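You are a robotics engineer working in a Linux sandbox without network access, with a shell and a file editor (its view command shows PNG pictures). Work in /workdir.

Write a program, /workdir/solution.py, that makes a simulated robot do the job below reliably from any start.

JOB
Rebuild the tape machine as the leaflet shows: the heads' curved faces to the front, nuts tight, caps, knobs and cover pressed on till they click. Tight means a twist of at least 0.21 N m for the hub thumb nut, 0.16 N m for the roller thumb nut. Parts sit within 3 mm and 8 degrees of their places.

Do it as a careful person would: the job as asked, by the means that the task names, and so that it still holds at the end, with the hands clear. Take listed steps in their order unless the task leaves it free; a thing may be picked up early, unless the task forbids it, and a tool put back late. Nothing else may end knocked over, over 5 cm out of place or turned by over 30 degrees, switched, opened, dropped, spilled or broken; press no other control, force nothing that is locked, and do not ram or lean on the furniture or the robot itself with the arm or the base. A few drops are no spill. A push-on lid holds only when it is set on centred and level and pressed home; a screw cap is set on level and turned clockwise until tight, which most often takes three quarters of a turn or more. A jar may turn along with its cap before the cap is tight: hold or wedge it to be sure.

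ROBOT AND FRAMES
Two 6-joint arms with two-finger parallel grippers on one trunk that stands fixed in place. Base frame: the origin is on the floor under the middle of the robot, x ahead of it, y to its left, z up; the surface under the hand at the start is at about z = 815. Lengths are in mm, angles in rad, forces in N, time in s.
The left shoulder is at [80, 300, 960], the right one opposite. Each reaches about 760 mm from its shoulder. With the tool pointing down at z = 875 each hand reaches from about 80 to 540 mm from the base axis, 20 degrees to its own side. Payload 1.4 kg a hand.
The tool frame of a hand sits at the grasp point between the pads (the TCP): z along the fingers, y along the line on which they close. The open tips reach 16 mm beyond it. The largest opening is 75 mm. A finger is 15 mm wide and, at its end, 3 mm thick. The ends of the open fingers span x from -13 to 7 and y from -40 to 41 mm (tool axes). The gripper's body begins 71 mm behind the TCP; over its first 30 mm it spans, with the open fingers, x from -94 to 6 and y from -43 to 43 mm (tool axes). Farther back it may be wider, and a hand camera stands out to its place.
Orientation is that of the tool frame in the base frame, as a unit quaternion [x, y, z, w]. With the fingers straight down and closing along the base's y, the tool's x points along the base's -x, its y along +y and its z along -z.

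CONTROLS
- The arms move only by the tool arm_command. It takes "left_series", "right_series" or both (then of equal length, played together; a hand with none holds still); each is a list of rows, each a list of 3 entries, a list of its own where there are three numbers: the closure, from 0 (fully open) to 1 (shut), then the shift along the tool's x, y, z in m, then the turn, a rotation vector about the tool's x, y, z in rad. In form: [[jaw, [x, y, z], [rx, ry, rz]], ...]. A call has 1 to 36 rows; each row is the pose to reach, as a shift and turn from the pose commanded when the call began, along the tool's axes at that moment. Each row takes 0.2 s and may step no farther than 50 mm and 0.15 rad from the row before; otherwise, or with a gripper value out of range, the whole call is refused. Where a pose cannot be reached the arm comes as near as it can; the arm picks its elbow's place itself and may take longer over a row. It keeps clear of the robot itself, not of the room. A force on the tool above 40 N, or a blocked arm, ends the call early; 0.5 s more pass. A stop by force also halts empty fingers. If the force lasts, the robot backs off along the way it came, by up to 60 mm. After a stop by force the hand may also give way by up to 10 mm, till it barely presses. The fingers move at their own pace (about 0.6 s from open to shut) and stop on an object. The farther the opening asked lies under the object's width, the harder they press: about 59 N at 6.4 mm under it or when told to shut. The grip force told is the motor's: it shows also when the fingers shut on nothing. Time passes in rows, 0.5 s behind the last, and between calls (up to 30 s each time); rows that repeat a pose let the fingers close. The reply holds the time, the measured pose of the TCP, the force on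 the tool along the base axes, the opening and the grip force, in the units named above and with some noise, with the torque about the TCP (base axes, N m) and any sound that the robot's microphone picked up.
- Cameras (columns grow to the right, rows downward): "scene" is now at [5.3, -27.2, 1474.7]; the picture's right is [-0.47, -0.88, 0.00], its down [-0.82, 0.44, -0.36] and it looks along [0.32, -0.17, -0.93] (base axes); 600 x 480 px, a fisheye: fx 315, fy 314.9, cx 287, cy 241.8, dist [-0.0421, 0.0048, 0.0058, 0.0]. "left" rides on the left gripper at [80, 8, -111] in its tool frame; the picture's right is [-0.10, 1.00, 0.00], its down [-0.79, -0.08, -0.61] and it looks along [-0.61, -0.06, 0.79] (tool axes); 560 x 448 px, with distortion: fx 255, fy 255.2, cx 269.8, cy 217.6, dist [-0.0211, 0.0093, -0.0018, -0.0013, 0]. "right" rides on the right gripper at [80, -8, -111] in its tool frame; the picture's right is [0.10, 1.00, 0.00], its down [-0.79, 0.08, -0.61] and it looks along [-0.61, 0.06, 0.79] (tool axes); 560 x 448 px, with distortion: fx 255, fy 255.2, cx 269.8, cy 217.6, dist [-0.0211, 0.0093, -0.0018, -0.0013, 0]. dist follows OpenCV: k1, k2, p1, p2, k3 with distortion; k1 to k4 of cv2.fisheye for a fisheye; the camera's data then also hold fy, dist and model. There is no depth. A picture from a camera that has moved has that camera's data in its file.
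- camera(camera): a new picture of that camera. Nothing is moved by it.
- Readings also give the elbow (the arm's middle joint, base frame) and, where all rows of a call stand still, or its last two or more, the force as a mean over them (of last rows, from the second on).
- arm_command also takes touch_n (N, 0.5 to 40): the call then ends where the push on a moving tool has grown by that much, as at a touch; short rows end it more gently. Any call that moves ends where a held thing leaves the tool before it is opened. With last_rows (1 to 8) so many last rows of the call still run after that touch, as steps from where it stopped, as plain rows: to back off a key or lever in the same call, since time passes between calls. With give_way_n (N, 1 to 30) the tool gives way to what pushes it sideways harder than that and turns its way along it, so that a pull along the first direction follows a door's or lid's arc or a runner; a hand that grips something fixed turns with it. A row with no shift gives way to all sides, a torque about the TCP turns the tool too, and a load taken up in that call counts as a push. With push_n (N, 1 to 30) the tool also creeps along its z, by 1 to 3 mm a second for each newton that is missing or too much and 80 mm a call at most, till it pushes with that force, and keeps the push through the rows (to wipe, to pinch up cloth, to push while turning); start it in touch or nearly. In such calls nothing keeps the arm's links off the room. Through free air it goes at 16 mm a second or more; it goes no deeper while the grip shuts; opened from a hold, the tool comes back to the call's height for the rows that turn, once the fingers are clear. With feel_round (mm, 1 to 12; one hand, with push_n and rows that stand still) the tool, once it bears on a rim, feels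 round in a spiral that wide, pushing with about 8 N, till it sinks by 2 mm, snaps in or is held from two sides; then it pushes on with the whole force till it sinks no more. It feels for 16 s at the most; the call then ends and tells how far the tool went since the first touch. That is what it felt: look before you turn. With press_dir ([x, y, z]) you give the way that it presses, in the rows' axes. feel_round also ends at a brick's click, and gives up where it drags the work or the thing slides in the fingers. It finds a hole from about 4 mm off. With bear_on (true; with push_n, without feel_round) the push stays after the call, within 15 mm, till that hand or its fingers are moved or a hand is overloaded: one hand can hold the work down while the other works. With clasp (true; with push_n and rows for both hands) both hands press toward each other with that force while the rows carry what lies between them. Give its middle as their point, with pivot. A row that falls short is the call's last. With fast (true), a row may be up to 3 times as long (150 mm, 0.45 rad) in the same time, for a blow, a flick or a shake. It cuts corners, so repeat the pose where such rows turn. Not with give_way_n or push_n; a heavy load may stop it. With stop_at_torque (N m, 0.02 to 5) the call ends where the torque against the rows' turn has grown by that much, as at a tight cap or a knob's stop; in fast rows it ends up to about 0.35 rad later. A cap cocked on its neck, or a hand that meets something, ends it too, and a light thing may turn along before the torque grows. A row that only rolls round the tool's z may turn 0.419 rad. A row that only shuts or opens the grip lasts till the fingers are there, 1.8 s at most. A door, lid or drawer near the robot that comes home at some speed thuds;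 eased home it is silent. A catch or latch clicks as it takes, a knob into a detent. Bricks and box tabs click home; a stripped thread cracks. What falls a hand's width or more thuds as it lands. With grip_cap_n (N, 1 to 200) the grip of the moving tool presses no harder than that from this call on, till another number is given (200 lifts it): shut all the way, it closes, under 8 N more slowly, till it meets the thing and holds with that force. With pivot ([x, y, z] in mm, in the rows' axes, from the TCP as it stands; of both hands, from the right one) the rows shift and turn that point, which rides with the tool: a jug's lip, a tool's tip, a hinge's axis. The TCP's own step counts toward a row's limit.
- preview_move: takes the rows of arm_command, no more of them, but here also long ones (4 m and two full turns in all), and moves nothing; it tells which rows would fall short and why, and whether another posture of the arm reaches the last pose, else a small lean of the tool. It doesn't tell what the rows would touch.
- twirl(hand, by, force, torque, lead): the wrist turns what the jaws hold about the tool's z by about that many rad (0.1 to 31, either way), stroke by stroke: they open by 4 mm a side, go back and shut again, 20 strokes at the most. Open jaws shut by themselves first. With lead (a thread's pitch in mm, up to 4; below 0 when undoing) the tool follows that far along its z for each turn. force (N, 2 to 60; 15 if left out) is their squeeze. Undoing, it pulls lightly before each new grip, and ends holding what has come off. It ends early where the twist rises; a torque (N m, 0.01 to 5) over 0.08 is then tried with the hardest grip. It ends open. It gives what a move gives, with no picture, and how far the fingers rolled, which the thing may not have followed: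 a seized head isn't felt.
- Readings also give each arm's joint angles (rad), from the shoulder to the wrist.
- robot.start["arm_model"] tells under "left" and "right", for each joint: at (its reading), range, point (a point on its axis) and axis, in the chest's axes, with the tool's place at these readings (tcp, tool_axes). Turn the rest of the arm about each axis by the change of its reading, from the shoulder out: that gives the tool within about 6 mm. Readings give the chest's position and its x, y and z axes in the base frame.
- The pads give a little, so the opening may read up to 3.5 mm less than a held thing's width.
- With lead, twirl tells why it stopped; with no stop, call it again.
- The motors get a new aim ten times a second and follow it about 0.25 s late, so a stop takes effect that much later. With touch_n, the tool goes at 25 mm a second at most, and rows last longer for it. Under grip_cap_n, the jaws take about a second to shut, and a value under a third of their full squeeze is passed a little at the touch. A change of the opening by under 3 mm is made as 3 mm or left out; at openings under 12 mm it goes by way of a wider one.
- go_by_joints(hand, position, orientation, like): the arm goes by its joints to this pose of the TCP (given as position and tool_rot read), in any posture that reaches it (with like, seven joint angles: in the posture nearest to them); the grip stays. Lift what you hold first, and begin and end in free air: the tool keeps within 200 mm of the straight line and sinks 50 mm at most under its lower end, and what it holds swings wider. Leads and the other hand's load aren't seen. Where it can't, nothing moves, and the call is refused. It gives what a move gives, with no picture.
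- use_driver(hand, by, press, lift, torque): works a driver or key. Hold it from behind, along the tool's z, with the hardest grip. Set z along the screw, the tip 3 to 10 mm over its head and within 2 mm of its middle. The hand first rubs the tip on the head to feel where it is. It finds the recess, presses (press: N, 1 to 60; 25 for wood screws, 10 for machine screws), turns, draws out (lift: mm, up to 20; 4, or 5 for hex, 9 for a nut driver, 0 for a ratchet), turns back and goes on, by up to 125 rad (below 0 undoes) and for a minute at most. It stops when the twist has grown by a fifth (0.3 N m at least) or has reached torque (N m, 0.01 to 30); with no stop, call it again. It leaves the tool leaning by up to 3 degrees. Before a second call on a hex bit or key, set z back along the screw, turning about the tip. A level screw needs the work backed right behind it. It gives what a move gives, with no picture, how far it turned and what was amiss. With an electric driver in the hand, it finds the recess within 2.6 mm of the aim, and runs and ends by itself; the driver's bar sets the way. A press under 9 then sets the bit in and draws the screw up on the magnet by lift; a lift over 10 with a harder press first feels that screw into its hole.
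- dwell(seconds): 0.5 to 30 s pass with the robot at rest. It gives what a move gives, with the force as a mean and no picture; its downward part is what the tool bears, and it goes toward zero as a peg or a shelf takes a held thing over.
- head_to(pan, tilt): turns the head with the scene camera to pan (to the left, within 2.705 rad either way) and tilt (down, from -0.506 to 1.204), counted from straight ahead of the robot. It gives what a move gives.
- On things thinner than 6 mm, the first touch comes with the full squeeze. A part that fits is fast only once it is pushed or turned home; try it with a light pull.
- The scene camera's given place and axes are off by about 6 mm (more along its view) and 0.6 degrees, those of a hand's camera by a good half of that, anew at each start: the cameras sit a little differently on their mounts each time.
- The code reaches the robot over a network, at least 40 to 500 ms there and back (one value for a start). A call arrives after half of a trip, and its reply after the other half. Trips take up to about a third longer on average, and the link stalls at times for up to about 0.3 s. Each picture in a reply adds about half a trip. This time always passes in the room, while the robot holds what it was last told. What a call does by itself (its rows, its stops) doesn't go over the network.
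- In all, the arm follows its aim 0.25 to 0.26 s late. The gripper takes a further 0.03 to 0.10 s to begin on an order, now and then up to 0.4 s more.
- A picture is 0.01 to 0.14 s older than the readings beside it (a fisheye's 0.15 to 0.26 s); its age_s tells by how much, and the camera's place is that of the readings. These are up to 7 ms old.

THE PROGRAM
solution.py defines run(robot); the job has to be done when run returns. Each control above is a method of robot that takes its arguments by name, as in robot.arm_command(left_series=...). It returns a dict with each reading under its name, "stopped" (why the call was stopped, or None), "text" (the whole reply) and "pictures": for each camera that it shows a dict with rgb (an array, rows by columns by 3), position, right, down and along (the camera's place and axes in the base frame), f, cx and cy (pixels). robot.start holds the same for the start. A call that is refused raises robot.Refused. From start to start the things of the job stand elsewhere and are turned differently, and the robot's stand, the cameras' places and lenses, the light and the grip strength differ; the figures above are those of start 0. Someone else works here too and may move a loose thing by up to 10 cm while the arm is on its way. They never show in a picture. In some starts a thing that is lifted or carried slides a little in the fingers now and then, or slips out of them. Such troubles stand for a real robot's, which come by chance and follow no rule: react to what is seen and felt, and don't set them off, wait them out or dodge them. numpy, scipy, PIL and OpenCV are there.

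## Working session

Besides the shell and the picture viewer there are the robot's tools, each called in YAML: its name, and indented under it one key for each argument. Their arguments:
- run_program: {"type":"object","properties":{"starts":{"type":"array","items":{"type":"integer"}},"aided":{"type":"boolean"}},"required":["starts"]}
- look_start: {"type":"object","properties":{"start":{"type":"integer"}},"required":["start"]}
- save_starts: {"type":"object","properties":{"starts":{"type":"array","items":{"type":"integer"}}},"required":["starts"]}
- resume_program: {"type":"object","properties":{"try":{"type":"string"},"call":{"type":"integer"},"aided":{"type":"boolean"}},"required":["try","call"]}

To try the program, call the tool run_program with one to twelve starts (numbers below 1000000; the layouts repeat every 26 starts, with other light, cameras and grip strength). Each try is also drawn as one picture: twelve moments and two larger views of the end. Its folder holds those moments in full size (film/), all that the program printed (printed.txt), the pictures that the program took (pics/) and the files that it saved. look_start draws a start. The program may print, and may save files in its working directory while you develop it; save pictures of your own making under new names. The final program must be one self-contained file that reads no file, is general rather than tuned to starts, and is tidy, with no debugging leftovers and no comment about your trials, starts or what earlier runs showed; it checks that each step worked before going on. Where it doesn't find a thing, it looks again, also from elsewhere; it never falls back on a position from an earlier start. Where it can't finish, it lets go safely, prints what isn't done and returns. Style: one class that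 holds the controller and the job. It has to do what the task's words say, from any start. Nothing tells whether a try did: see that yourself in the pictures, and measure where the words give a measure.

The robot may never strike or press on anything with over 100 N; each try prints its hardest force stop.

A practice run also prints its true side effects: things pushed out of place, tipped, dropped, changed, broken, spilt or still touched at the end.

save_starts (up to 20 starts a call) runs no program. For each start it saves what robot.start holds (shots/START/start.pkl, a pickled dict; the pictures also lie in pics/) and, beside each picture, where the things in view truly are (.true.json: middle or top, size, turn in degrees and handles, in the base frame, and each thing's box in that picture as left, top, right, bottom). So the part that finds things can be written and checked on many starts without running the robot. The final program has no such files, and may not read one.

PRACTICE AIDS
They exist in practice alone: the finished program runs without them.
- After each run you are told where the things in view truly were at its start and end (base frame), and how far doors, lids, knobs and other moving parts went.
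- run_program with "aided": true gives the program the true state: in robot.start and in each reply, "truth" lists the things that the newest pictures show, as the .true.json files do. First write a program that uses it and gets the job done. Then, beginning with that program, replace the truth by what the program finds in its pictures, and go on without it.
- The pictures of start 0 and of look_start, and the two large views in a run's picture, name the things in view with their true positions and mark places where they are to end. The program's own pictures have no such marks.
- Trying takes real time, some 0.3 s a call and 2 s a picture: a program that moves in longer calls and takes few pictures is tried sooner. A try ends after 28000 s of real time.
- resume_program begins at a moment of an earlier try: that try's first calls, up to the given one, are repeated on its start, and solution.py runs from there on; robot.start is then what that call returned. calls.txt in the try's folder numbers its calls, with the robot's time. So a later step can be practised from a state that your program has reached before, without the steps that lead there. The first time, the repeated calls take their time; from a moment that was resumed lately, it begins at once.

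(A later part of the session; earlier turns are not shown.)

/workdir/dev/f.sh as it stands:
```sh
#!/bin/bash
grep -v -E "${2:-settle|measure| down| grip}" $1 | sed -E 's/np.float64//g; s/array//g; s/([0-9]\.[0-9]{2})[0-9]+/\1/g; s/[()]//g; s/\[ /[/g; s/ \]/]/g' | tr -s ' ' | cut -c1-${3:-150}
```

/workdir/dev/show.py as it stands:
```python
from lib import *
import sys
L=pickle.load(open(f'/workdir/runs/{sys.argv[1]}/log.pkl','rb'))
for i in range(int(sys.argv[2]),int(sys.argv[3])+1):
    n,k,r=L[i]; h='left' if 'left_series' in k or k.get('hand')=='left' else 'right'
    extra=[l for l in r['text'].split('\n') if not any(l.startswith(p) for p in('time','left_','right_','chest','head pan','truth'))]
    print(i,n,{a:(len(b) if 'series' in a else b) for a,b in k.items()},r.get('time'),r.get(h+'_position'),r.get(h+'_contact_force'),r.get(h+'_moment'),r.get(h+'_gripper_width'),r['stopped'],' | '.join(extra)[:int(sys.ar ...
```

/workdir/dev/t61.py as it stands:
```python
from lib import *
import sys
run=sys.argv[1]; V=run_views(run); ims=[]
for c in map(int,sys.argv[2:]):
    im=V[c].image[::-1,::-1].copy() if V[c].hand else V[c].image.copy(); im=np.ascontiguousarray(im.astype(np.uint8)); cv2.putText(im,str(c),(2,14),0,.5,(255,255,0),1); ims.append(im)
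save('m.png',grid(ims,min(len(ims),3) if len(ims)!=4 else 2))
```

run_program:
  starts: [1,2,5,6,9,10,11,17,19,21,23,25]
  aided: true

```text
start 1: the program ran to its end; ended at 407 s after 124 calls; force stops 0; side effects: none; picture: runs/027_start1/film.png
truly, at the start (base frame, mm): reel table middle [314.0, 97.0, 747.0], turned 26.0 degrees; hub adaptor middle [698.0, 139.0, 753.0], turned -23.0 degrees; guide roller middle [342.0, -13.0, 750.0], turned -95.0 degrees; reel table middle [654.0, -186.0, 747.0], turned -106.0 degrees; hub adaptor middle [655.0, -320.0, 753.0], turned -74.0 degrees; guide roller middle [329.0, -713.0, 750.0], turned -53.0 degrees; erase head middle [414.0, 71.0, 751.0], turned -78.0 degrees; record head middle [300.0, -80.0, 751.0], turned -91.0 degrees; playback head middle [542.0, -44.0, 751.0], turned -84.0 degrees; capstan sleeve middle [533.0, 237.0, 752.0], turned 85.0 degrees; pinch roller middle [429.0, -526.0, 750.0], turned -41.0 degrees; hub thumb nut middle [418.0, -56.0, 748.0], turned -118.0 degrees; roller cap middle [521.0, 141.0, 747.0], turned -51.0 degrees; level knob middle [448.0, 167.0, 750.0], turned -7.0 degrees; hub thumb nut middle [616.0, -487.0, 748.0], turned -78.0 degrees; roller cap middle [540.0, -747.0, 747.0], turned 154.0 degrees
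truly, at the end (base frame, mm): reel table middle [314.0, 97.0, 747.0], turned 26.0 degrees; hub adaptor middle [698.0, 139.0, 753.0], turned -23.0 degrees; guide roller middle [342.0, -13.0, 750.0], turned -95.0 degrees; reel table middle [640.0, 12.0, 747.0], turned -132.0 degrees; hub adaptor middle [655.0, -320.0, 753.0], turned -74.0 degrees; guide roller middle [329.0, -713.0, 750.0], turned -53.0 degrees; erase head middle [414.0, 71.0, 751.0], turned -78.0 degrees; record head middle [300.0, -80.0, 751.0], turned -91.0 degrees; playback head middle [542.0, -44.0, 751.0], turned -84.0 degrees; capstan sleeve middle [533.0, 237.0, 752.0], turned 85.0 degrees; pinch roller middle [429.0, -526.0, 750.0], turned -41.0 degrees; hub thumb nut middle [418.0, -56.0, 748.0], turned -118.0 degrees; roller cap middle [521.0, 141.0, 747.0], turned -51.0 degrees; level knob middle [448.0, 167.0, 750.0], turned -7.0 degrees; hub thumb nut middle [355.0, 40.0, 748.0], turned 10.0 degrees; roller cap middle [540.0, -747.0, 747.0], turned 154.0 degrees
[]

start 2: the program ran to its end; ended at 190 s after 46 calls; force stops 0; side effects: none; picture: runs/027_start2/film.png
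truly, at the start (base frame, mm): reel table middle [512.0, -80.0, 747.0], turned 25.0 degrees; hub adaptor middle [409.0, 302.0, 753.0], turned 154.0 degrees; guide roller middle [184.0, 133.0, 750.0], turned 154.0 degrees; reel table middle [513.0, -222.0, 747.0], turned 64.0 degrees; hub adaptor middle [439.0, -400.0, 753.0], turned 98.0 degrees; guide roller middle [520.0, -556.0, 750.0], turned 4.0 degrees; erase head middle [206.0, 190.0, 751.0], turned -122.0 degrees; record head middle [261.0, 203.0, 751.0], turned -64.0 degrees; playback head middle [294.0, 93.0, 751.0], turned -122.0 degrees; capstan sleeve middle [169.0, 14.0, 752.0], turned -9.0 degrees; hub thumb nut middle [415.0, 149.0, 748.0], turned -79.0 degrees; roller cap middle [281.0, 298.0, 747.0], turned -102.0 degrees; level knob middle [193.0, 236.0, 750.0], turned 103.0 degrees; hub thumb nut middle [296.0, -446.0, 748.0], turned -86.0 degrees; roller cap middle [381.0, -536.0, 747.0], turned -86.0 degrees; level knob middle [375.0, -396.0, 750.0], turned -98.0 degrees
truly, at the end (base frame, mm): reel table middle [512.0, -80.0, 747.0], turned 25.0 degrees; hub adaptor middle [409.0, 302.0, 753.0], turned 154.0 degrees; guide roller middle [360.0, 208.0, 750.0], turned 139.0 degrees; reel table middle [513.0, -222.0, 747.0], turned 64.0 degrees; hub adaptor middle [439.0, -400.0, 753.0], turned 98.0 degrees; guide roller middle [520.0, -556.0, 750.0], turned 4.0 degrees; erase head middle [206.0, 190.0, 751.0], turned -122.0 degrees; record head middle [261.0, 203.0, 751.0], turned -64.0 degrees; playback head middle [294.0, 93.0, 751.0], turned -122.0 degrees; pinch roller middle [273.0, -637.0, 750.0], turned -13.0 degrees; hub thumb nut middle [415.0, 149.0, 748.0], turned -79.0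 degrees; roller cap middle [281.0, 298.0, 747.0], turned -102.0 degrees; level knob middle [193.0, 236.0, 750.0], turned 103.0 degrees; hub thumb nut middle [296.0, -446.0, 748.0], turned -86.0 degrees; roller cap middle [381.0, -536.0, 747.0], turned -86.0 degrees; level knob middle [375.0, -396.0, 750.0], turned -98.0 degrees
[('capstan sleeve', [-155.0, 143.0])]

start 5: the program ran to its end; ended at 254 s after 77 calls; force stops 0; side effects: none; picture: runs/027_start5/film.png
truly, at the start (base frame, mm): reel table middle [568.0, 401.0, 747.0], turned -30.0 degrees; hub adaptor middle [268.0, 631.0, 753.0], turned 153.0 degrees; guide roller middle [471.0, 645.0, 750.0], turned -2.0 degrees; reel table middle [548.0, -230.0, 747.0], turned 47.0 degrees; hub adaptor middle [270.0, 50.0, 753.0], turned 11.0 degrees; erase head middle [358.0, 484.0, 751.0], turned -103.0 degrees; record head middle [246.0, 303.0, 751.0], turned -150.0 degrees; playback head middle [308.0, 390.0, 751.0], turned -105.0 degrees; capstan sleeve middle [290.0, 560.0, 752.0], turned -124.0 degrees; pinch roller middle [446.0, -302.0, 750.0], turned 168.0 degrees; hub thumb nut middle [456.0, 393.0, 748.0], turned -100.0 degrees; roller cap middle [544.0, 481.0, 747.0], turned -94.0 degrees; level knob middle [422.0, 544.0, 750.0], turned -30.0 degrees; hub thumb nut middle [515.0, -105.0, 748.0], turned -83.0 degrees; roller cap middle [445.0, -228.0, 747.0], turned 136.0 degrees; level knob middle [370.0, -246.0, 750.0], turned -73.0 degrees
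truly, at the end (base frame, mm): reel table middle [568.0, 401.0, 747.0], turned -30.0 degrees; hub adaptor middle [268.0, 631.0, 753.0], turned 153.0 degrees; guide roller middle [471.0, 645.0, 750.0], turned -2.0 degrees; reel table middle [548.0, -230.0, 747.0], turned 47.0 degrees; hub adaptor middle [270.0, 50.0, 753.0], turned 11.0 degrees; erase head middle [358.0, 484.0, 751.0], turned -103.0 degrees; record head middle [246.0, 303.0, 751.0], turned -150.0 degrees; playback head middle [308.0, 390.0, 751.0], turned -105.0 degrees; capstan sleeve middle [290.0, 560.0, 752.0], turned -124.0 degrees; pinch roller middle [446.0, -302.0, 750.0], turned 168.0 degrees; hub thumb nut middle [456.0, 393.0, 748.0], turned -100.0 degrees; level knob middle [422.0, 544.0, 750.0], turned -30.0 degrees; hub thumb nut middle [515.0, -105.0, 748.0], turned -83.0 degrees; roller cap middle [445.0, -228.0, 747.0], turned 136.0 degrees; level knob middle [370.0, -246.0, 750.0], turned -73.0 degrees; head cover middle [366.0, 594.0, 757.0], turned 135.0 degrees
[]

start 6: the program ran to its end; ended at 307 s after 99 calls; force stops 0; side effects: none; picture: runs/027_start6/film.png
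truly, at the start (base frame, mm): reel table middle [382.0, 550.0, 747.0], turned 102.0 degrees; hub adaptor middle [491.0, 333.0, 753.0], turned 11.0 degrees; guide roller middle [473.0, 419.0, 750.0], turned 137.0 degrees; reel table middle [227.0, -393.0, 747.0], turned -157.0 degrees; hub adaptor middle [582.0, -369.0, 753.0], turned -22.0 degrees; guide roller middle [562.0, -289.0, 750.0], turned 170.0 degrees; erase head middle [252.0, 345.0, 751.0], turned -102.0 degrees; record head middle [222.0, 195.0, 751.0], turned -98.0 degrees; playback head middle [250.0, 265.0, 751.0], turned -75.0 degrees; capstan sleeve middle [528.0, 270.0, 752.0], turned 118.0 degrees; pinch roller middle [245.0, -488.0, 750.0], turned -66.0 degrees; hub thumb nut middle [337.0, 254.0, 748.0], turned -69.0 degrees; roller cap middle [419.0, 325.0, 747.0], turned 8.0 degrees; level knob middle [288.0, 422.0, 750.0], turned -66.0 degrees; hub thumb nut middle [288.0, -238.0, 748.0], turned -2.0 degrees; roller cap middle [301.0, -339.0, 747.0], turned -101.0 degrees
truly, at the end (base frame, mm): reel table middle [382.0, 550.0, 747.0], turned 102.0 degrees; hub adaptor middle [491.0, 333.0, 753.0], turned 11.0 degrees; guide roller middle [473.0, 419.0, 750.0], turned 137.0 degrees; reel table middle [227.0, -393.0, 747.0], turned -157.0 degrees; hub adaptor middle [582.0, -369.0, 753.0], turned -22.0 degrees; guide roller middle [562.0, -289.0, 750.0], turned 170.0 degrees; erase head middle [252.0, 345.0, 751.0], turned -102.0 degrees; record head middle [216.0, 245.0, 751.0], turned -82.0 degrees; playback head middle [250.0, 265.0, 751.0], turned -75.0 degrees; capstan sleeve middle [528.0, 270.0, 752.0], turned 118.0 degrees; pinch roller middle [245.0, -488.0, 750.0], turned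 -66.0 degrees; hub thumb nut middle [337.0, 254.0, 748.0], turned -69.0 degrees; roller cap middle [419.0, 325.0, 747.0], turned 8.0 degrees; level knob middle [288.0, 422.0, 750.0], turned -66.0 degrees; hub thumb nut middle [288.0, -238.0, 748.0], turned -2.0 degrees; roller cap middle [301.0, -339.0, 747.0], turned -101.0 degrees
[]

start 9: the program ran to its end; ended at 446 s after 154 calls; force stops 4, the hardest at 44 N; side effects: none; picture: runs/027_start9/film.png
truly, at the start (base frame, mm): reel table middle [492.0, 503.0, 747.0], turned -26.0 degrees; hub adaptor middle [635.0, 248.0, 753.0], turned 143.0 degrees; hub adaptor middle [419.0, -561.0, 753.0], turned 176.0 degrees; guide roller middle [729.0, -244.0, 750.0], turned 28.0 degrees; record head middle [379.0, 218.0, 751.0], turned -71.0 degrees; playback head middle [446.0, 206.0, 751.0], turned -69.0 degrees; capstan sleeve middle [367.0, 136.0, 752.0], turned -43.0 degrees; pinch roller middle [581.0, -488.0, 750.0], turned -163.0 degrees; hub thumb nut middle [433.0, 273.0, 748.0], turned 122.0 degrees; level knob middle [385.0, 363.0, 750.0], turned -148.0 degrees; hub thumb nut middle [471.0, -271.0, 748.0], turned 29.0 degrees; roller cap middle [539.0, -350.0, 747.0], turned 90.0 degrees; level knob middle [461.0, -408.0, 750.0], turned -70.0 degrees; head cover middle [397.0, -384.0, 757.0], turned -90.0 degrees; roller thumb nut middle [485.0, -341.0, 748.0], turned -20.0 degrees; tape machine deck rewind key middle [399.0, -73.0, 785.0], slid to -0.0 (shut 0.0, open 2.0)
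truly, at the end (base frame, mm): reel table middle [492.0, 503.0, 747.0], turned -26.0 degrees; hub adaptor middle [635.0, 248.0, 753.0], turned 143.0 degrees; guide roller middle [694.0, 249.0, 750.0], turned -135.0 degrees; reel table middle [727.0, -192.0, 747.0], turned 67.0 degrees; hub adaptor middle [419.0, -561.0, 753.0], turned 176.0 degrees; guide roller middle [729.0, -244.0, 750.0], turned 28.0 degrees; erase head middle [533.0, 321.0, 751.0], turned 77.0 degrees; record head middle [379.0, 218.0, 751.0], turned -71.0 degrees; playback head middle [446.0, 206.0, 751.0], turned -69.0 degrees; pinch roller middle [581.0, -488.0, 750.0], turned -163.0 degrees; hub thumb nut middle [433.0, 273.0, 748.0], turned 122.0 degrees; roller cap middle [633.0, 372.0, 747.0], turned -165.0 degrees; level knob middle [385.0, 363.0, 750.0], turned -148.0 degrees; hub thumb nut middle [471.0, -271.0, 748.0], turned 29.0 degrees; level knob middle [461.0, -408.0, 750.0], turned -70.0 degrees; head cover middle [416.0, 411.0, 757.0], turned -63.0 degrees
truly, parts that move: tape machine deck rewind key slides from 0 (shut) to 2 (open) mm: -0 at the start, -0 to -0 on the way, -0 at the end; tape machine deck record key slides from 0 (shut) to 2 (open) mm: -0 at the start, -0 to -0 on the way, -0 at the end
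[('reel table', [202.0, -164.0])]

start 10: the program ran to its end; ended at 1100 s after 306 calls; force stops 0; side effects: tm cover is still touched; picture: runs/027_start10/film.png
truly, at the start (base frame, mm): reel table middle [476.0, 362.0, 747.0], turned 176.0 degrees; hub adaptor middle [502.0, 479.0, 753.0], turned 61.0 degrees; guide roller middle [320.0, 586.0, 750.0], turned -69.0 degrees; reel table middle [516.0, -295.0, 747.0], turned 92.0 degrees; hub adaptor middle [486.0, -182.0, 753.0], turned -170.0 degrees; guide roller middle [230.0, 61.0, 750.0], turned -57.0 degrees; erase head middle [300.0, 423.0, 751.0], turned -89.0 degrees; record head middle [231.0, 379.0, 751.0], turned -96.0 degrees; playback head middle [284.0, 353.0, 751.0], turned -56.0 degrees; capstan sleeve middle [374.0, 300.0, 752.0], turned -120.0 degrees; pinch roller middle [324.0, -402.0, 750.0], turned 70.0 degrees; hub thumb nut middle [331.0, 291.0, 748.0], turned -93.0 degrees; roller cap middle [413.0, 492.0, 747.0], turned 66.0 degrees; level knob middle [235.0, 459.0, 750.0], turned 169.0 degrees; hub thumb nut middle [370.0, -154.0, 748.0], turned -104.0 degrees; roller cap middle [476.0, -354.0, 747.0], turned -87.0 degrees
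truly, at the end (base frame, mm): reel table middle [476.0, 362.0, 747.0], turned 176.0 degrees; hub adaptor middle [502.0, 479.0, 753.0], turned 61.0 degrees; guide roller middle [320.0, 586.0, 750.0], turned -69.0 degrees; hub adaptor middle [486.0, -182.0, 753.0], turned -170.0 degrees; guide roller middle [230.0, 61.0, 750.0], turned -57.0 degrees; erase head middle [300.0, 423.0, 751.0], turned -89.0 degrees; record head middle [231.0, 379.0, 751.0], turned -96.0 degrees; playback head middle [284.0, 353.0, 751.0], turned -56.0 degrees; pinch roller middle [324.0, -402.0, 750.0], turned 70.0 degrees; roller cap middle [413.0, 492.0, 747.0], turned 66.0 degrees; level knob middle [235.0, 459.0, 750.0], turned 169.0 degrees; hub thumb nut middle [370.0, -154.0, 748.0], turned -104.0 degrees; level knob middle [394.0, -300.0, 750.0], turned -17.0 degrees; head cover middle [296.0, -47.0, 1001.0], turned 156.0 degrees; roller thumb nut middle [310.0, -192.0, 748.0], turned -43.0 degrees; tape machine deck record key middle [249.0, -69.0, 785.0], slid to -0.0 (shut 0.0, open 2.0)
truly, parts that move: tape machine deck record key slides from 0 (shut) to 2 (open) mm: -0 at the start, -0 to -0 on the way, -0 at the end

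start 11: the program ran to its end; ended at 311 s after 98 calls; force stops 0; side effects: none; picture: runs/027_start11/film.png
truly, at the start (base frame, mm): reel table middle [609.0, 82.0, 747.0], turned -127.0 degrees; hub adaptor middle [507.0, 495.0, 753.0], turned 86.0 degrees; guide roller middle [615.0, 236.0, 750.0], turned 136.0 degrees; reel table middle [565.0, -336.0, 747.0], turned -137.0 degrees; hub adaptor middle [525.0, -466.0, 753.0], turned 99.0 degrees; guide roller middle [394.0, -468.0, 750.0], turned 0.0 degrees; erase head middle [305.0, 238.0, 751.0], turned -79.0 degrees; record head middle [394.0, 335.0, 751.0], turned -41.0 degrees; playback head middle [238.0, 250.0, 751.0], turned -89.0 degrees; capstan sleeve middle [329.0, 380.0, 752.0], turned 131.0 degrees; pinch roller middle [599.0, -34.0, 750.0], turned 171.0 degrees; hub thumb nut middle [360.0, 253.0, 748.0], turned -102.0 degrees; roller cap middle [517.0, 382.0, 747.0], turned -116.0 degrees; level knob middle [349.0, 302.0, 750.0], turned -85.0 degrees; hub thumb nut middle [420.0, -243.0, 748.0], turned -75.0 degrees; roller cap middle [377.0, -383.0, 747.0], turned 165.0 degrees
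truly, at the end (base frame, mm): reel table middle [588.0, 217.0, 747.0], turned -131.0 degrees; hub adaptor middle [507.0, 495.0, 753.0], turned 86.0 degrees; guide roller middle [618.0, 245.0, 750.0], turned 130.0 degrees; reel table middle [565.0, -336.0, 747.0], turned -137.0 degrees; hub adaptor middle [525.0, -466.0, 753.0], turned 99.0 degrees; guide roller middle [394.0, -468.0, 750.0], turned 0.0 degrees; erase head middle [305.0, 238.0, 751.0], turned -79.0 degrees; record head middle [394.0, 335.0, 751.0], turned -41.0 degrees; playback head middle [238.0, 250.0, 751.0], turned -89.0 degrees; capstan sleeve middle [329.0, 380.0, 752.0], turned 131.0 degrees; pinch roller middle [604.0, -163.0, 750.0], turned 165.0 degrees; hub thumb nut middle [360.0, 253.0, 748.0], turned -102.0 degrees; roller cap middle [517.0, 382.0, 747.0], turned -116.0 degrees; level knob middle [349.0, 302.0, 750.0], turned -85.0 degrees; hub thumb nut middle [420.0, -243.0, 748.0], turned -75.0 degrees; roller cap middle [377.0, -383.0, 747.0], turned 165.0 degrees
[]

start 17: the program ran to its end; ended at 251 s after 78 calls; force stops 0; side effects: none; picture: runs/027_start17/film.png
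truly, at the start (base frame, mm): reel table middle [656.0, 255.0, 747.0], turned -16.0 degrees; hub adaptor middle [343.0, 573.0, 753.0], turned 75.0 degrees; guide roller middle [469.0, 640.0, 750.0], turned -107.0 degrees; reel table middle [615.0, -159.0, 747.0], turned 132.0 degrees; hub adaptor middle [347.0, -389.0, 753.0], turned 112.0 degrees; guide roller middle [656.0, -279.0, 750.0], turned 16.0 degrees; erase head middle [352.0, 446.0, 751.0], turned 14.0 degrees; record head middle [428.0, 465.0, 751.0], turned -109.0 degrees; playback head middle [400.0, 396.0, 751.0], turned -110.0 degrees; capstan sleeve middle [311.0, 325.0, 752.0], turned 117.0 degrees; pinch roller middle [591.0, -332.0, 750.0], turned -114.0 degrees; hub thumb nut middle [508.0, 406.0, 748.0], turned -72.0 degrees; roller cap middle [404.0, 522.0, 747.0], turned -79.0 degrees; level knob middle [307.0, 496.0, 750.0], turned -118.0 degrees; hub thumb nut middle [419.0, -158.0, 748.0], turned -90.0 degrees; roller cap middle [437.0, -268.0, 747.0], turned -107.0 degrees
truly, at the end (base frame, mm): reel table middle [624.0, 382.0, 747.0], turned -20.0 degrees; hub adaptor middle [343.0, 573.0, 753.0], turned 75.0 degrees; guide roller middle [469.0, 640.0, 750.0], turned -107.0 degrees; reel table middle [615.0, -159.0, 747.0], turned 132.0 degrees; hub adaptor middle [347.0, -389.0, 753.0], turned 112.0 degrees; guide roller middle [656.0, -279.0, 750.0], turned 16.0 degrees; erase head middle [352.0, 446.0, 751.0], turned 14.0 degrees; record head middle [428.0, 465.0, 751.0], turned -109.0 degrees; playback head middle [400.0, 396.0, 751.0], turned -110.0 degrees; pinch roller middle [591.0, -332.0, 750.0], turned -114.0 degrees; hub thumb nut middle [508.0, 406.0, 748.0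], turned -72.0 degrees; roller cap middle [404.0, 522.0, 747.0], turned -79.0 degrees; level knob middle [307.0, 496.0, 750.0], turned -118.0 degrees; hub thumb nut middle [419.0, -158.0, 748.0], turned -90.0 degrees; roller cap middle [437.0, -268.0, 747.0], turned -107.0 degrees; level knob middle [314.0, -288.0, 750.0], turned -86.0 degrees
[]

start 19: the program ran to its end; ended at 380 s after 130 calls; force stops 0; side effects: none; picture: runs/027_start19/film.png
truly, at the start (base frame, mm): hub adaptor middle [492.0, 577.0, 753.0], turned 0.0 degrees; guide roller middle [417.0, 688.0, 750.0], turned 16.0 degrees; reel table middle [655.0, 70.0, 747.0], turned 64.0 degrees; hub adaptor middle [315.0, 98.0, 753.0], turned -153.0 degrees; guide roller middle [334.0, -174.0, 750.0], turned 141.0 degrees; erase head middle [422.0, 534.0, 751.0], turned -116.0 degrees; record head middle [319.0, 529.0, 751.0], turned -75.0 degrees; playback head middle [348.0, 461.0, 751.0], turned 159.0 degrees; capstan sleeve middle [304.0, 617.0, 752.0], turned 147.0 degrees; hub thumb nut middle [570.0, 461.0, 748.0], turned -115.0 degrees; level knob middle [364.0, 581.0, 750.0], turned -71.0 degrees; hub thumb nut middle [584.0, -75.0, 748.0], turned -125.0 degrees; roller cap middle [570.0, -147.0, 747.0], turned -53.0 degrees; level knob middle [430.0, -175.0, 750.0], turned -92.0 degrees; head cover middle [367.0, -97.0, 757.0], turned -164.0 degrees; roller thumb nut middle [487.0, -112.0, 748.0], turned -96.0 degrees
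truly, at the end (base frame, mm): reel table middle [648.0, 499.0, 747.0], turned -44.0 degrees; hub adaptor middle [492.0, 577.0, 753.0], turned 0.0 degrees; guide roller middle [417.0, 688.0, 750.0], turned 16.0 degrees; reel table middle [630.0, -33.0, 747.0], turned 67.0 degrees; hub adaptor middle [315.0, 98.0, 753.0], turned -153.0 degrees; guide roller middle [334.0, -174.0, 750.0], turned 141.0 degrees; erase head middle [422.0, 534.0, 751.0], turned -116.0 degrees; record head middle [319.0, 529.0, 751.0], turned -75.0 degrees; playback head middle [348.0, 461.0, 751.0], turned 159.0 degrees; capstan sleeve middle [304.0, 617.0, 752.0], turned 147.0 degrees; pinch roller middle [376.0, 500.0, 750.0], turned 81.0 degrees; level knob middle [364.0, 581.0, 750.0], turned -71.0 degrees; hub thumb nut middle [584.0, -75.0, 748.0], turned -125.0 degrees; level knob middle [430.0, -175.0, 750.0], turned -92.0 degrees; head cover middle [358.0, 667.0, 757.0], turned 150.0 degrees; roller thumb nut middle [487.0, -112.0, 748.0], turned -96.0 degrees
truly, parts that move: tape machine deck rewind key slides from 0 (shut) to 2 (open) mm: -0 at the start, -0 to -0 on the way, -0 at the end; tape machine deck record key slides from 0 (shut) to 2 (open) mm: -0 at the start, -0 to -0 on the way, -0 at the end
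[]

start 21: the program ran to its end; ended at 259 s after 73 calls; force stops 0; side effects: none; picture: runs/027_start21/film.png
truly, at the start (base frame, mm): reel table middle [504.0, 239.0, 747.0], turned 118.0 degrees; hub adaptor middle [287.0, 164.0, 753.0], turned 31.0 degrees; guide roller middle [480.0, 12.0, 750.0], turned -44.0 degrees; reel table middle [606.0, -545.0, 747.0], turned 113.0 degrees; guide roller middle [309.0, -602.0, 750.0], turned -58.0 degrees; erase head middle [306.0, 90.0, 751.0], turned 155.0 degrees; record head middle [422.0, 106.0, 751.0], turned -106.0 degrees; playback head middle [323.0, -5.0, 751.0], turned -88.0 degrees; capstan sleeve middle [294.0, -195.0, 752.0], turned 80.0 degrees; pinch roller middle [389.0, -479.0, 750.0], turned -113.0 degrees; hub thumb nut middle [600.0, -59.0, 748.0], turned 82.0 degrees; roller cap middle [420.0, 235.0, 747.0], turned -72.0 degrees; level knob middle [389.0, 180.0, 750.0], turned -107.0 degrees; hub thumb nut middle [519.0, -477.0, 748.0], turned -109.0 degrees; roller cap middle [346.0, -689.0, 747.0], turned -118.0 degrees; level knob middle [277.0, -661.0, 750.0], turned 98.0 degrees
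truly, at the end (base frame, mm): reel table middle [504.0, 239.0, 747.0], turned 118.0 degrees; hub adaptor middle [287.0, 164.0, 753.0], turned 31.0 degrees; guide roller middle [480.0, 12.0, 750.0], turned -44.0 degrees; reel table middle [606.0, -545.0, 747.0], turned 113.0 degrees; guide roller middle [309.0, -602.0, 750.0], turned -58.0 degrees; erase head middle [306.0, 90.0, 751.0], turned 155.0 degrees; record head middle [422.0, 106.0, 751.0], turned -106.0 degrees; playback head middle [323.0, -5.0, 751.0], turned -88.0 degrees; capstan sleeve middle [300.0, 36.0, 752.0], turned -100.0 degrees; pinch roller middle [389.0, -479.0, 750.0], turned -113.0 degrees; hub thumb nut middle [345.0, -528.0, 748.0], turned 35.0 degrees; roller cap middle [420.0, 235.0, 747.0], turned -72.0 degrees; level knob middle [389.0, 180.0, 750.0], turned -107.0 degrees; hub thumb nut middle [519.0, -477.0, 748.0], turned -109.0 degrees; roller cap middle [346.0, -689.0, 747.0], turned -118.0 degrees; level knob middle [277.0, -661.0, 750.0], turned 98.0 degrees
[]

start 23: the program ran to its end; ended at 305 s after 114 calls; force stops 0; side effects: none; picture: runs/027_start23/film.png
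truly, at the start (base frame, mm): reel table middle [364.0, 139.0, 747.0], turned 111.0 degrees; hub adaptor middle [372.0, 255.0, 753.0], turned -168.0 degrees; guide roller middle [796.0, 403.0, 750.0], turned -179.0 degrees; reel table middle [711.0, 91.0, 747.0], turned 130.0 degrees; hub adaptor middle [385.0, -363.0, 753.0], turned -63.0 degrees; guide roller middle [549.0, -385.0, 750.0], turned -14.0 degrees; erase head middle [359.0, 395.0, 751.0], turned -86.0 degrees; record head middle [374.0, 346.0, 751.0], turned -106.0 degrees; playback head middle [466.0, 358.0, 751.0], turned -71.0 degrees; pinch roller middle [709.0, -417.0, 750.0], turned 149.0 degrees; hub thumb nut middle [545.0, 390.0, 748.0], turned -63.0 degrees; level knob middle [422.0, 469.0, 750.0], turned -15.0 degrees; hub thumb nut middle [634.0, -197.0, 748.0], turned -118.0 degrees; roller cap middle [510.0, -307.0, 747.0], turned 19.0 degrees; level knob middle [556.0, -242.0, 750.0], turned -84.0 degrees; head cover middle [399.0, -259.0, 757.0], turned -91.0 degrees
truly, at the end (base frame, mm): reel table middle [364.0, 139.0, 747.0], turned 111.0 degrees; hub adaptor middle [372.0, 255.0, 753.0], turned -168.0 degrees; guide roller middle [683.0, 418.0, 750.0], turned -165.0 degrees; reel table middle [682.0, 314.0, 747.0], turned 112.0 degrees; hub adaptor middle [385.0, -363.0, 753.0], turned -63.0 degrees; guide roller middle [549.0, -385.0, 750.0], turned -14.0 degrees; erase head middle [359.0, 395.0, 751.0], turned -86.0 degrees; record head middle [374.0, 346.0, 751.0], turned -106.0 degrees; playback head middle [466.0, 358.0, 751.0], turned -71.0 degrees; pinch roller middle [709.0, -417.0, 750.0], turned 149.0 degrees; hub thumb nut middle [542.0, 389.0, 748.0], turned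 -61.0 degrees; level knob middle [422.0, 469.0, 750.0], turned -15.0 degrees; hub thumb nut middle [634.0, -197.0, 748.0], turned -118.0 degrees; roller cap middle [510.0, -307.0, 747.0], turned 19.0 degrees; level knob middle [556.0, -242.0, 750.0], turned -84.0 degrees; head cover middle [486.0, 497.0, 757.0], turned -59.0 degrees
[]

start 25: the program ran to its end; ended at 237 s after 60 calls; force stops 0; side effects: none; picture: runs/027_start25/film.png
truly, at the start (base frame, mm): reel table middle [528.0, 603.0, 747.0], turned 18.0 degrees; hub adaptor middle [548.0, 348.0, 753.0], turned 19.0 degrees; guide roller middle [427.0, 414.0, 750.0], turned -126.0 degrees; reel table middle [544.0, -129.0, 747.0], turned -85.0 degrees; hub adaptor middle [601.0, -337.0, 753.0], turned 65.0 degrees; guide roller middle [380.0, -370.0, 750.0], turned -46.0 degrees; erase head middle [356.0, 489.0, 751.0], turned -57.0 degrees; record head middle [245.0, 438.0, 751.0], turned 150.0 degrees; playback head middle [415.0, 338.0, 751.0], turned -76.0 degrees; capstan sleeve middle [193.0, 264.0, 752.0], turned 79.0 degrees; pinch roller middle [233.0, 137.0, 750.0], turned -156.0 degrees; hub thumb nut middle [366.0, 375.0, 748.0], turned -107.0 degrees; roller cap middle [487.0, 485.0, 747.0], turned -92.0 degrees; level knob middle [425.0, 551.0, 750.0], turned -76.0 degrees; hub thumb nut middle [410.0, -179.0, 748.0], turned -105.0 degrees; roller cap middle [490.0, -263.0, 747.0], turned -49.0 degrees
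truly, at the end (base frame, mm): 
[('pinch roller', [-141.0, 15.0]), ('capstan sleeve', [-182.0, 142.0]), ('head cover', [-172.0, -103.0])]
```

```bash
cd /workdir/dev; for n in 9 25; do echo "=== $n"; ./f.sh ../runs/027_start$n/out.txt 'settle|measure| down |held|search| grip' 125 | head -44; done; echo == 10;  ./f.sh ../runs/027_start10/out.txt 'settle|measure| down |search| grip' 125 | head -24
```

```text
=== 9
READY 68.3 9 MISS reel table[167 -43]; MISS guide roller[149 33]
== push guide roller 103.5 32 [149. 34.] 'left', -0.62, False, [0., 1.], 45.0, 15, 1.7, [0. , 0.35, 0.94]
== rake left 103.5 32 [-127. -354. -75.] inf
== aside head cover 103.5 32 [-127. -354.] None
 TROUBLE 103.5 no hand can take hold of the head cover
== push reel table 118.0 36 [165. -43.] 'right', -0.62, False, [0.26, -0.97], 75.0, 35, 1.8, [-0.03, 0.12, 0.99]
== rake right 118.0 36 [-127. -354. -75.] 1.76
== push reel table 152.4 46 [165. -43.] 'right', -0.62, True, [0.26, -0.97], 75.0, 58, 1.8, [-0.03, 0.12, 0.99]
 lowered [-7.59 -2.61 -14.05] [6.3 3.7 3.6]
 now True reel table [164. -42.] T[3. -1. 0.] 0
== push reel table 180.1 55 [164. -42.] 'right', -0.61, True, [0.13, -0.99], 45.0, 59, 4.8, [0.15, -0.33, 0.93]
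 lowered [4.28 0.93 -3.91] [-0.1 1.1 1.7]
 pushed 0.0 [3.4 0.05 -2.84] [10.6 3.2 -0.5]
 pushed 25.0 [6.85 -3.66 4.7] [-13.8 -3.7 2.1]
 pushed 50.0 [2.57 0.32 3.27] [6.8 0.7 -0.2]
 now True reel table [168. -85.] T[4. -1. 0.] 0
== push reel table 213.6 67 [168. -85.] 'right', -0.75, True, [0.38, -0.92], 90.0, 42, 4.0, [-0.01, -0.26, 0.97]
 lowered [0.57 -0.57 0.33] [0.4 0.3 1.6]
 pushed 0.0 [-0.57 -0.1 0.76] [-1.2 0.4 0.5]
 pushed 31.66 [1.41 -4.34 -1.13] [-3.8 1.1 -0.6]
 pushed 63.33 [-0.11 1.39 1.46] [-4.6 0. 0.2]
 pushed 95.0 [0.44 -0.66 0.46] [-14.6 0.3 1.3]
 now True reel table [204. -164.] T[-1. 0. 0.] 0
== push guide roller 245.4 79 [152. 37.] 'left', -0.62, False, [0.13, 0.99], 135, 103, 2.9, [0.03, 0.24, 0.97]
== angle right 245.4 79 -0.73 -0.62 [106. -146. 54.] 1.50
 swung [8.08 1.76 -0.79] [1.2 0.7 1.7] 40.3 T[229. 216. 113.] 95
== push guide roller 273.0 90 [152. 37.] 'left', -0.62, False, [0.13, 0.99], 135, 103, 2.9, [0.03, 0.24, 0.97]
== rake left 273.0 90 [11. 78. 0.] 1.34
== push guide roller 296.7 97 [152. 37.] 'left', -0.62, True, [0.13, 0.99], 135, 169, 2.8, [0.03, 0.24, 0.97]
 lowered [-0.55 -1.49 2.29] [-2.1 0.2 -1.]
 pushed 0.0 [0.24 0.29 1.8] [1.4 -1.4 -0.6]
 pushed 35.0 [1.65 1.22 2.04] [12. -6.5 -2.5]
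 pushed 70.0 [-1.68 -0.8 2.65] [4.2 -2.5 -0.6]
 pushed 105.0 [2.1 1.35 0.87] [5.6 -2.5 -1.8]
 pushed 140.0 [-0.14 -0.54 -1.66] [1. -0.8 -0.1]
 now True guide roller [170. 174.] T[-0. -4. 0.] 0
== push guide roller 333.8 111 [170. 174.] 'left', -0.62, True, [0., 1.], 105.0, 103, 7.0, [0.11, 0. , 0.99]
 lowered [0.77 -0.62 2.84] [-1. 0.5 -0.1]
 pushed 0.0 [1.11 -0.53 2.26] [3. -2.1 -0.5]
 pushed 36.66 [0.11 1.36 -1.48] [14. -4.4 -1.8]
 pushed 73.33 [-0.63 0.39 0.75] [4.2 -0.6 0.]
 pushed 110.0 [0.35 -1.11 1.25] [3.3 -0.3 -0.7]
 now True guide roller [170. 281.] T[-0. -4. 0.] 0
== push reel table 384.3 128 [202. -164.] 'right', -0.62, False, [-0.87, -0.5], 45.0, 48, 7.0, [-0.19, -0.11, 0.98]
=== 25
READY 63.4 25 MISS playback head[41 216]
== push pinch roller 63.4 28 [-141. 15.] 'left', -1.45, False, [0., -1.], 135, 61, 6.0, [-0.11, 0.12, 0.99]
== rake left 63.4 28 [-137. -333. -75.] inf
== aside head cover 63.4 28 [-137. -333.] 'right', 2.6, 3.4, [-100., -10., 0.]
== push pinch roller 117.5 38 [-141. 15.] 'left', -1.45, False, [0., -1.], 135, 61, 6.0, [-0.11, 0.12, 0.99]
== rake left 117.5 38 [-99. -11. 0.] 0.76
== push pinch roller 151.4 46 [-141. 15.] 'left', -1.45, False, [0., -1.], 135, 95, 6.0, [-0.11, 0.12, 0.99]
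== angle left 151.4 46 -0.62 -1.45 [107. 150. 54.] 0.84
== push capstan sleeve 164.8 49 [-182. 142.] []
== push pinch roller 164.8 49 [-141. 15.] []
== push capstan sleeve 164.8 49 [-182. 142.] []
== push pinch roller 164.8 49 [-141. 15.] []
== push capstan sleeve 164.8 49 [-182. 142.] []
== push pinch roller 164.8 49 [-141. 15.] []
== push capstan sleeve 164.8 49 [-182. 142.] []
== push pinch roller 164.8 49 [-141. 15.] []
== push capstan sleeve 164.8 49 [-182. 142.] []
== push head cover 211.6 55 [-172. -103.] False
== push head cover 211.6 55 [-172. -103.] False
== push head cover 211.6 55 [-172. -103.] False
== push head cover 211.6 55 [-172. -103.] False
== push head cover 211.6 55 [-172. -103.] False
END 236.9 ['pinch roller', [-141.0, 15.0], 'capstan sleeve', [-182.0, 142.0], 'head cover', [-172.0, -103.0]]
REAL 716 {'arm_command': 123, 'head_to': 6, 'dwell': 4, 'camera': 28} cpu 186 sim 236.9
== 10
READY 68.2 10 capstan sleeve->roller thumb nut; MISS hub thumb nut[-43 219]; EXTRA pinch roller[-205 -277]
== push guide roller 68.2 28 [-145. -11.] 'right', -1.45, False, [0., -1.], 135, 81, 6.1, [-0.11, -0. , 0.99]
== rake right 68.2 28 [-159. -326. -75.] inf
== aside head cover 68.2 28 [-159. -326.] 'right', 6.2, 6.8, [-120., -340., -75.]
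 held 35 True [-1.4 3.4 -7.1] [0.9 -1.9 -3.2 -1.5] 69 135 
== push guide roller 121.7 38 [-145. -11.] 'right', -1.45, False, [0., -1.], 135, 81, 6.1, [-0.11, -0. , 0.99]
== rake right 121.7 38 [-120. -336. -75.] 0.37
== push guide roller 156.1 44 [-145. -11.] 'right', -1.45, False, [0., -1.], 135, 126, 6.1, [-0.11, -0. , 0.99]
== angle right 156.1 44 -0.62 -1.45 [-78. -128. 54.] 0.85
 held 45 True [-1. -0.2 -0.2] [0.2 -0.6 1.2 -0.2] 48 74 
 swung [13.32 15.93 -5.1] [-0.5 0.6 5.8] 40.2 T[28. 199. 112.] 58
 held 50 True [ 5.4 -0.8 -11.4] [-0. 0.4 6.4 0.1] 44 100 
== push guide roller 179.5 51 [-145. -11.] 'right', -1.45, True, [0., -1.], 135, 180, 6.1, [-0.11, -0. , 0.99]
 held 53 True [-1.3 -0.4 -0.1] [-0. -0.2 2.3 -0.6] 24 100 
== push guide roller 296.8 79 [-144. -11.] 'right', -1.45, True, [0., -1.], 135, 171, 5.4, [-0.11, -0. , 0.99]
 held 81 True [-2.5 -0.5 1.4] [0.2 -0.7 2.6 -0.1] 30 100 
 lowered [-2.24 -0.84 -2.49] [1. -2.4 12.7]
 pushed 0.0 [-1.09 -0.9 1.51] [1.8 -1.8 10.8]
 pushed 35.0 [-6.03 -29.02 7.26] [1.8 4.5 6.]
 held 89 True [-6.7 0.5 -18.2] [-0. 1.8 -1.2 -0.8] 21 100 
 now False guide roller [-144. -41.] T[0. 30. 0.] 0
== push guide roller 336.1 90 [-144. -11.] 'right', -1.45, True, [0., -1.], 135, 171, 5.4, [-0.11, -0. , 0.99]
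 held 91 False [5.2 -0.3 0.2] [ 0.7 -69.3 -0.7 0.5] 85 100 
 lowered [0.45 -0.31 -1.35] [0.7 0.2 0.8]
```

```bash
cd /workdir/dev; ./f.sh ../runs/027_start9/out.txt 'measure|search' 170 | tail -22 | head -19;  python3 show.py 027_start9 129 150 2>/dev/null | cut -c1-150 | grep -i stop | head -5; echo; ./f.sh ../runs/027_start25/out.txt XXX 170 | sed -n 18,26p; python3 show.py 027_start25 46 50 | cut -c1-190; python3 show.py 027_start10 45 51 | cut -c1-130; OMP_NUM_THREADS=1 python3 t61.py 027_start10 45 50 81 89
```

```text
 held 110 False [-0. -0.2 0.3] [0.1 0.7 -0.2 0.2] 67 74 
 now True guide roller [170. 174.] T[-0. -4. 0.] 0
== push guide roller 333.8 111 [170. 174.] 'left', -0.62, True, [0., 1.], 105.0, 103, 7.0, [0.11, 0. , 0.99]
 held 112 False [-0.2 0.2 0.3] [-0. -0.2 0. 0.2] 56 74 
 settle [-0.54 -0.56 -9.27]
 settle [2.18 -2.36 9.07]
 settle [-1.68 1.59 -1.97]
 settle [2.81 -0.37 6.23]
 lowered [0.77 -0.62 2.84] [-1. 0.5 -0.1]
 pushed 0.0 [1.11 -0.53 2.26] [3. -2.1 -0.5]
 pushed 36.66 [0.11 1.36 -1.48] [14. -4.4 -1.8]
 pushed 73.33 [-0.63 0.39 0.75] [4.2 -0.6 0.]
 pushed 110.0 [0.35 -1.11 1.25] [3.3 -0.3 -0.7]
 held 123 False [0.2 -0.2 -0.] [0.1 1. 0. -0.] 72 74 
 now True guide roller [170. 281.] T[-0. -4. 0.] 0
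== push reel table 384.3 128 [202. -164.] 'right', -0.62, False, [-0.87, -0.5], 45.0, 48, 7.0, [-0.19, -0.11, 0.98]
== push reel table 403.4 134 [202. -164.] 'right', -0.62, False, [-0.87, -0.5], 45.0, 48, 7.0, [-0.19, -0.11, 0.98]
== push reel table 408.5 137 [202. -164.] 'right', -0.62, False, [-0.87, -0.5], 45.0, 48, 7.0, [-0.19, -0.11, 0.98]
== push reel table 413.5 140 [202. -164.] 'right', -0.62, False, [-0.87, -0.5], 45.0, 48, 7.0, [-0.19, -0.11, 0.98]
131 arm_command {'left_series': 7} 401.4 [435.5, 78.7, 846.3] [-0.1, -1.5, 0.3] [-0.08, 0.07, 0.07] 40.9 stopped in row 5 (left hand): the force on th
134 arm_command {'left_series': 9} 406.4 [436.5, 87.8, 847.1] [0.9, -1.6, 0.2] [-0.16, -0.01, 0.08] 40.9 stopped in row 7 (left hand): the force on th
137 arm_command {'left_series': 9} 411.5 [436.0, 75.8, 846.1] [-6.5, 5.7, 1.2] [-0.14, -0.05, 0.06] 41.2 stopped in row 8 (left hand): the force on th
140 arm_command {'left_series': 9} 416.5 [436.2, 84.5, 846.2] [6.7, -6.5, -0.7] [-0.08, 0.04, 0.05] 41.2 stopped in row 8 (left hand): the force on th

 down [0.39 0.44 -1.08]
 grip 40.3 41.0 [-0.23 0.44 -1.19]
== push pinch roller 151.4 46 [-141. 15.] 'left', -1.45, False, [0., -1.], 135, 95, 6.0, [-0.11, 0.12, 0.99]
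== angle left 151.4 46 -0.62 -1.45 [107. 150. 54.] 0.84
 TROUBLE 163.2 stopped in row 21 left hand: the held thing left the tool; the commanded pose is now the measured one
== push capstan sleeve 164.8 49 [-182. 142.] []
== push pinch roller 164.8 49 [-141. 15.] []
== push capstan sleeve 164.8 49 [-182. 142.] []
== push pinch roller 164.8 49 [-141. 15.] []
46 arm_command {'left_series': 27} 163.2 [413.5, 237.0, 997.9] [1.4, -0.8, 0.2] [-0.03, 0.01, 0.02] 0.0 stopped in row 21 (left hand): the held thing left the tool; the commanded pose is now
47 arm_command {'left_series': 1} 164.0 [413.5, 237.0, 997.9] [1.0, -0.1, 0.0] [-0.01, 0.01, 0.0] 0.0 None left joints allow a turn about the tool's z of: [2.443, -1.745]
48 arm_command {'right_series': 1} 164.8 [90.5, -547.3, 993.9] [0.3, -0.5, -0.2] [0.0, 0.02, 0.01] 51.1 None right joints allow a turn about the tool's z of: [2.094, -2.094]
49 arm_command {'left_series': 10} 197.5 [246.4, 481.6, 891.7] [0.4, 0.9, 1.1] [-0.03, 0.04, 0.02] 74.7 None left joints allow a turn about the tool's z of: [1.745, -2.443]
50 camera {'camera': 'left'} None None None None None None taken
45 camera {'camera': 'right'} None None None None None None taken
46 arm_command {'right_series': 6} 172.8 [270.2, -65.0, 920.8] [-5.7, -2.7, 2.2] [-0.2, 0.18, -0.03] 40.2 None right joints allow 
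47 arm_command {'right_series': 16, 'grip_cap_n': 10} 176.6 [287.1, -47.1, 913.2] [0.5, -0.4, 5.2] [-0.07, -0.12, 0.0] 40.9 None r
48 arm_command {'right_series': 2, 'grip_cap_n': 200} 177.7 [284.7, -49.2, 912.6] [-0.5, 0.6, 5.8] [-0.08, -0.06, 0.01] 40.2 None 
49 arm_command {'right_series': 6} 179.5 [270.7, -63.7, 939.7] [-0.5, 0.7, -4.0] [0.04, -0.06, -0.03] 40.2 None right joints allow
50 camera {'camera': 'right'} None None None None None None taken
51 arm_command {'right_series': 12} 189.8 [210.3, 113.3, 924.8] [3.4, -2.8, 13.7] [-0.57, 0.54, 0.19] 40.2 None right joints allow
```

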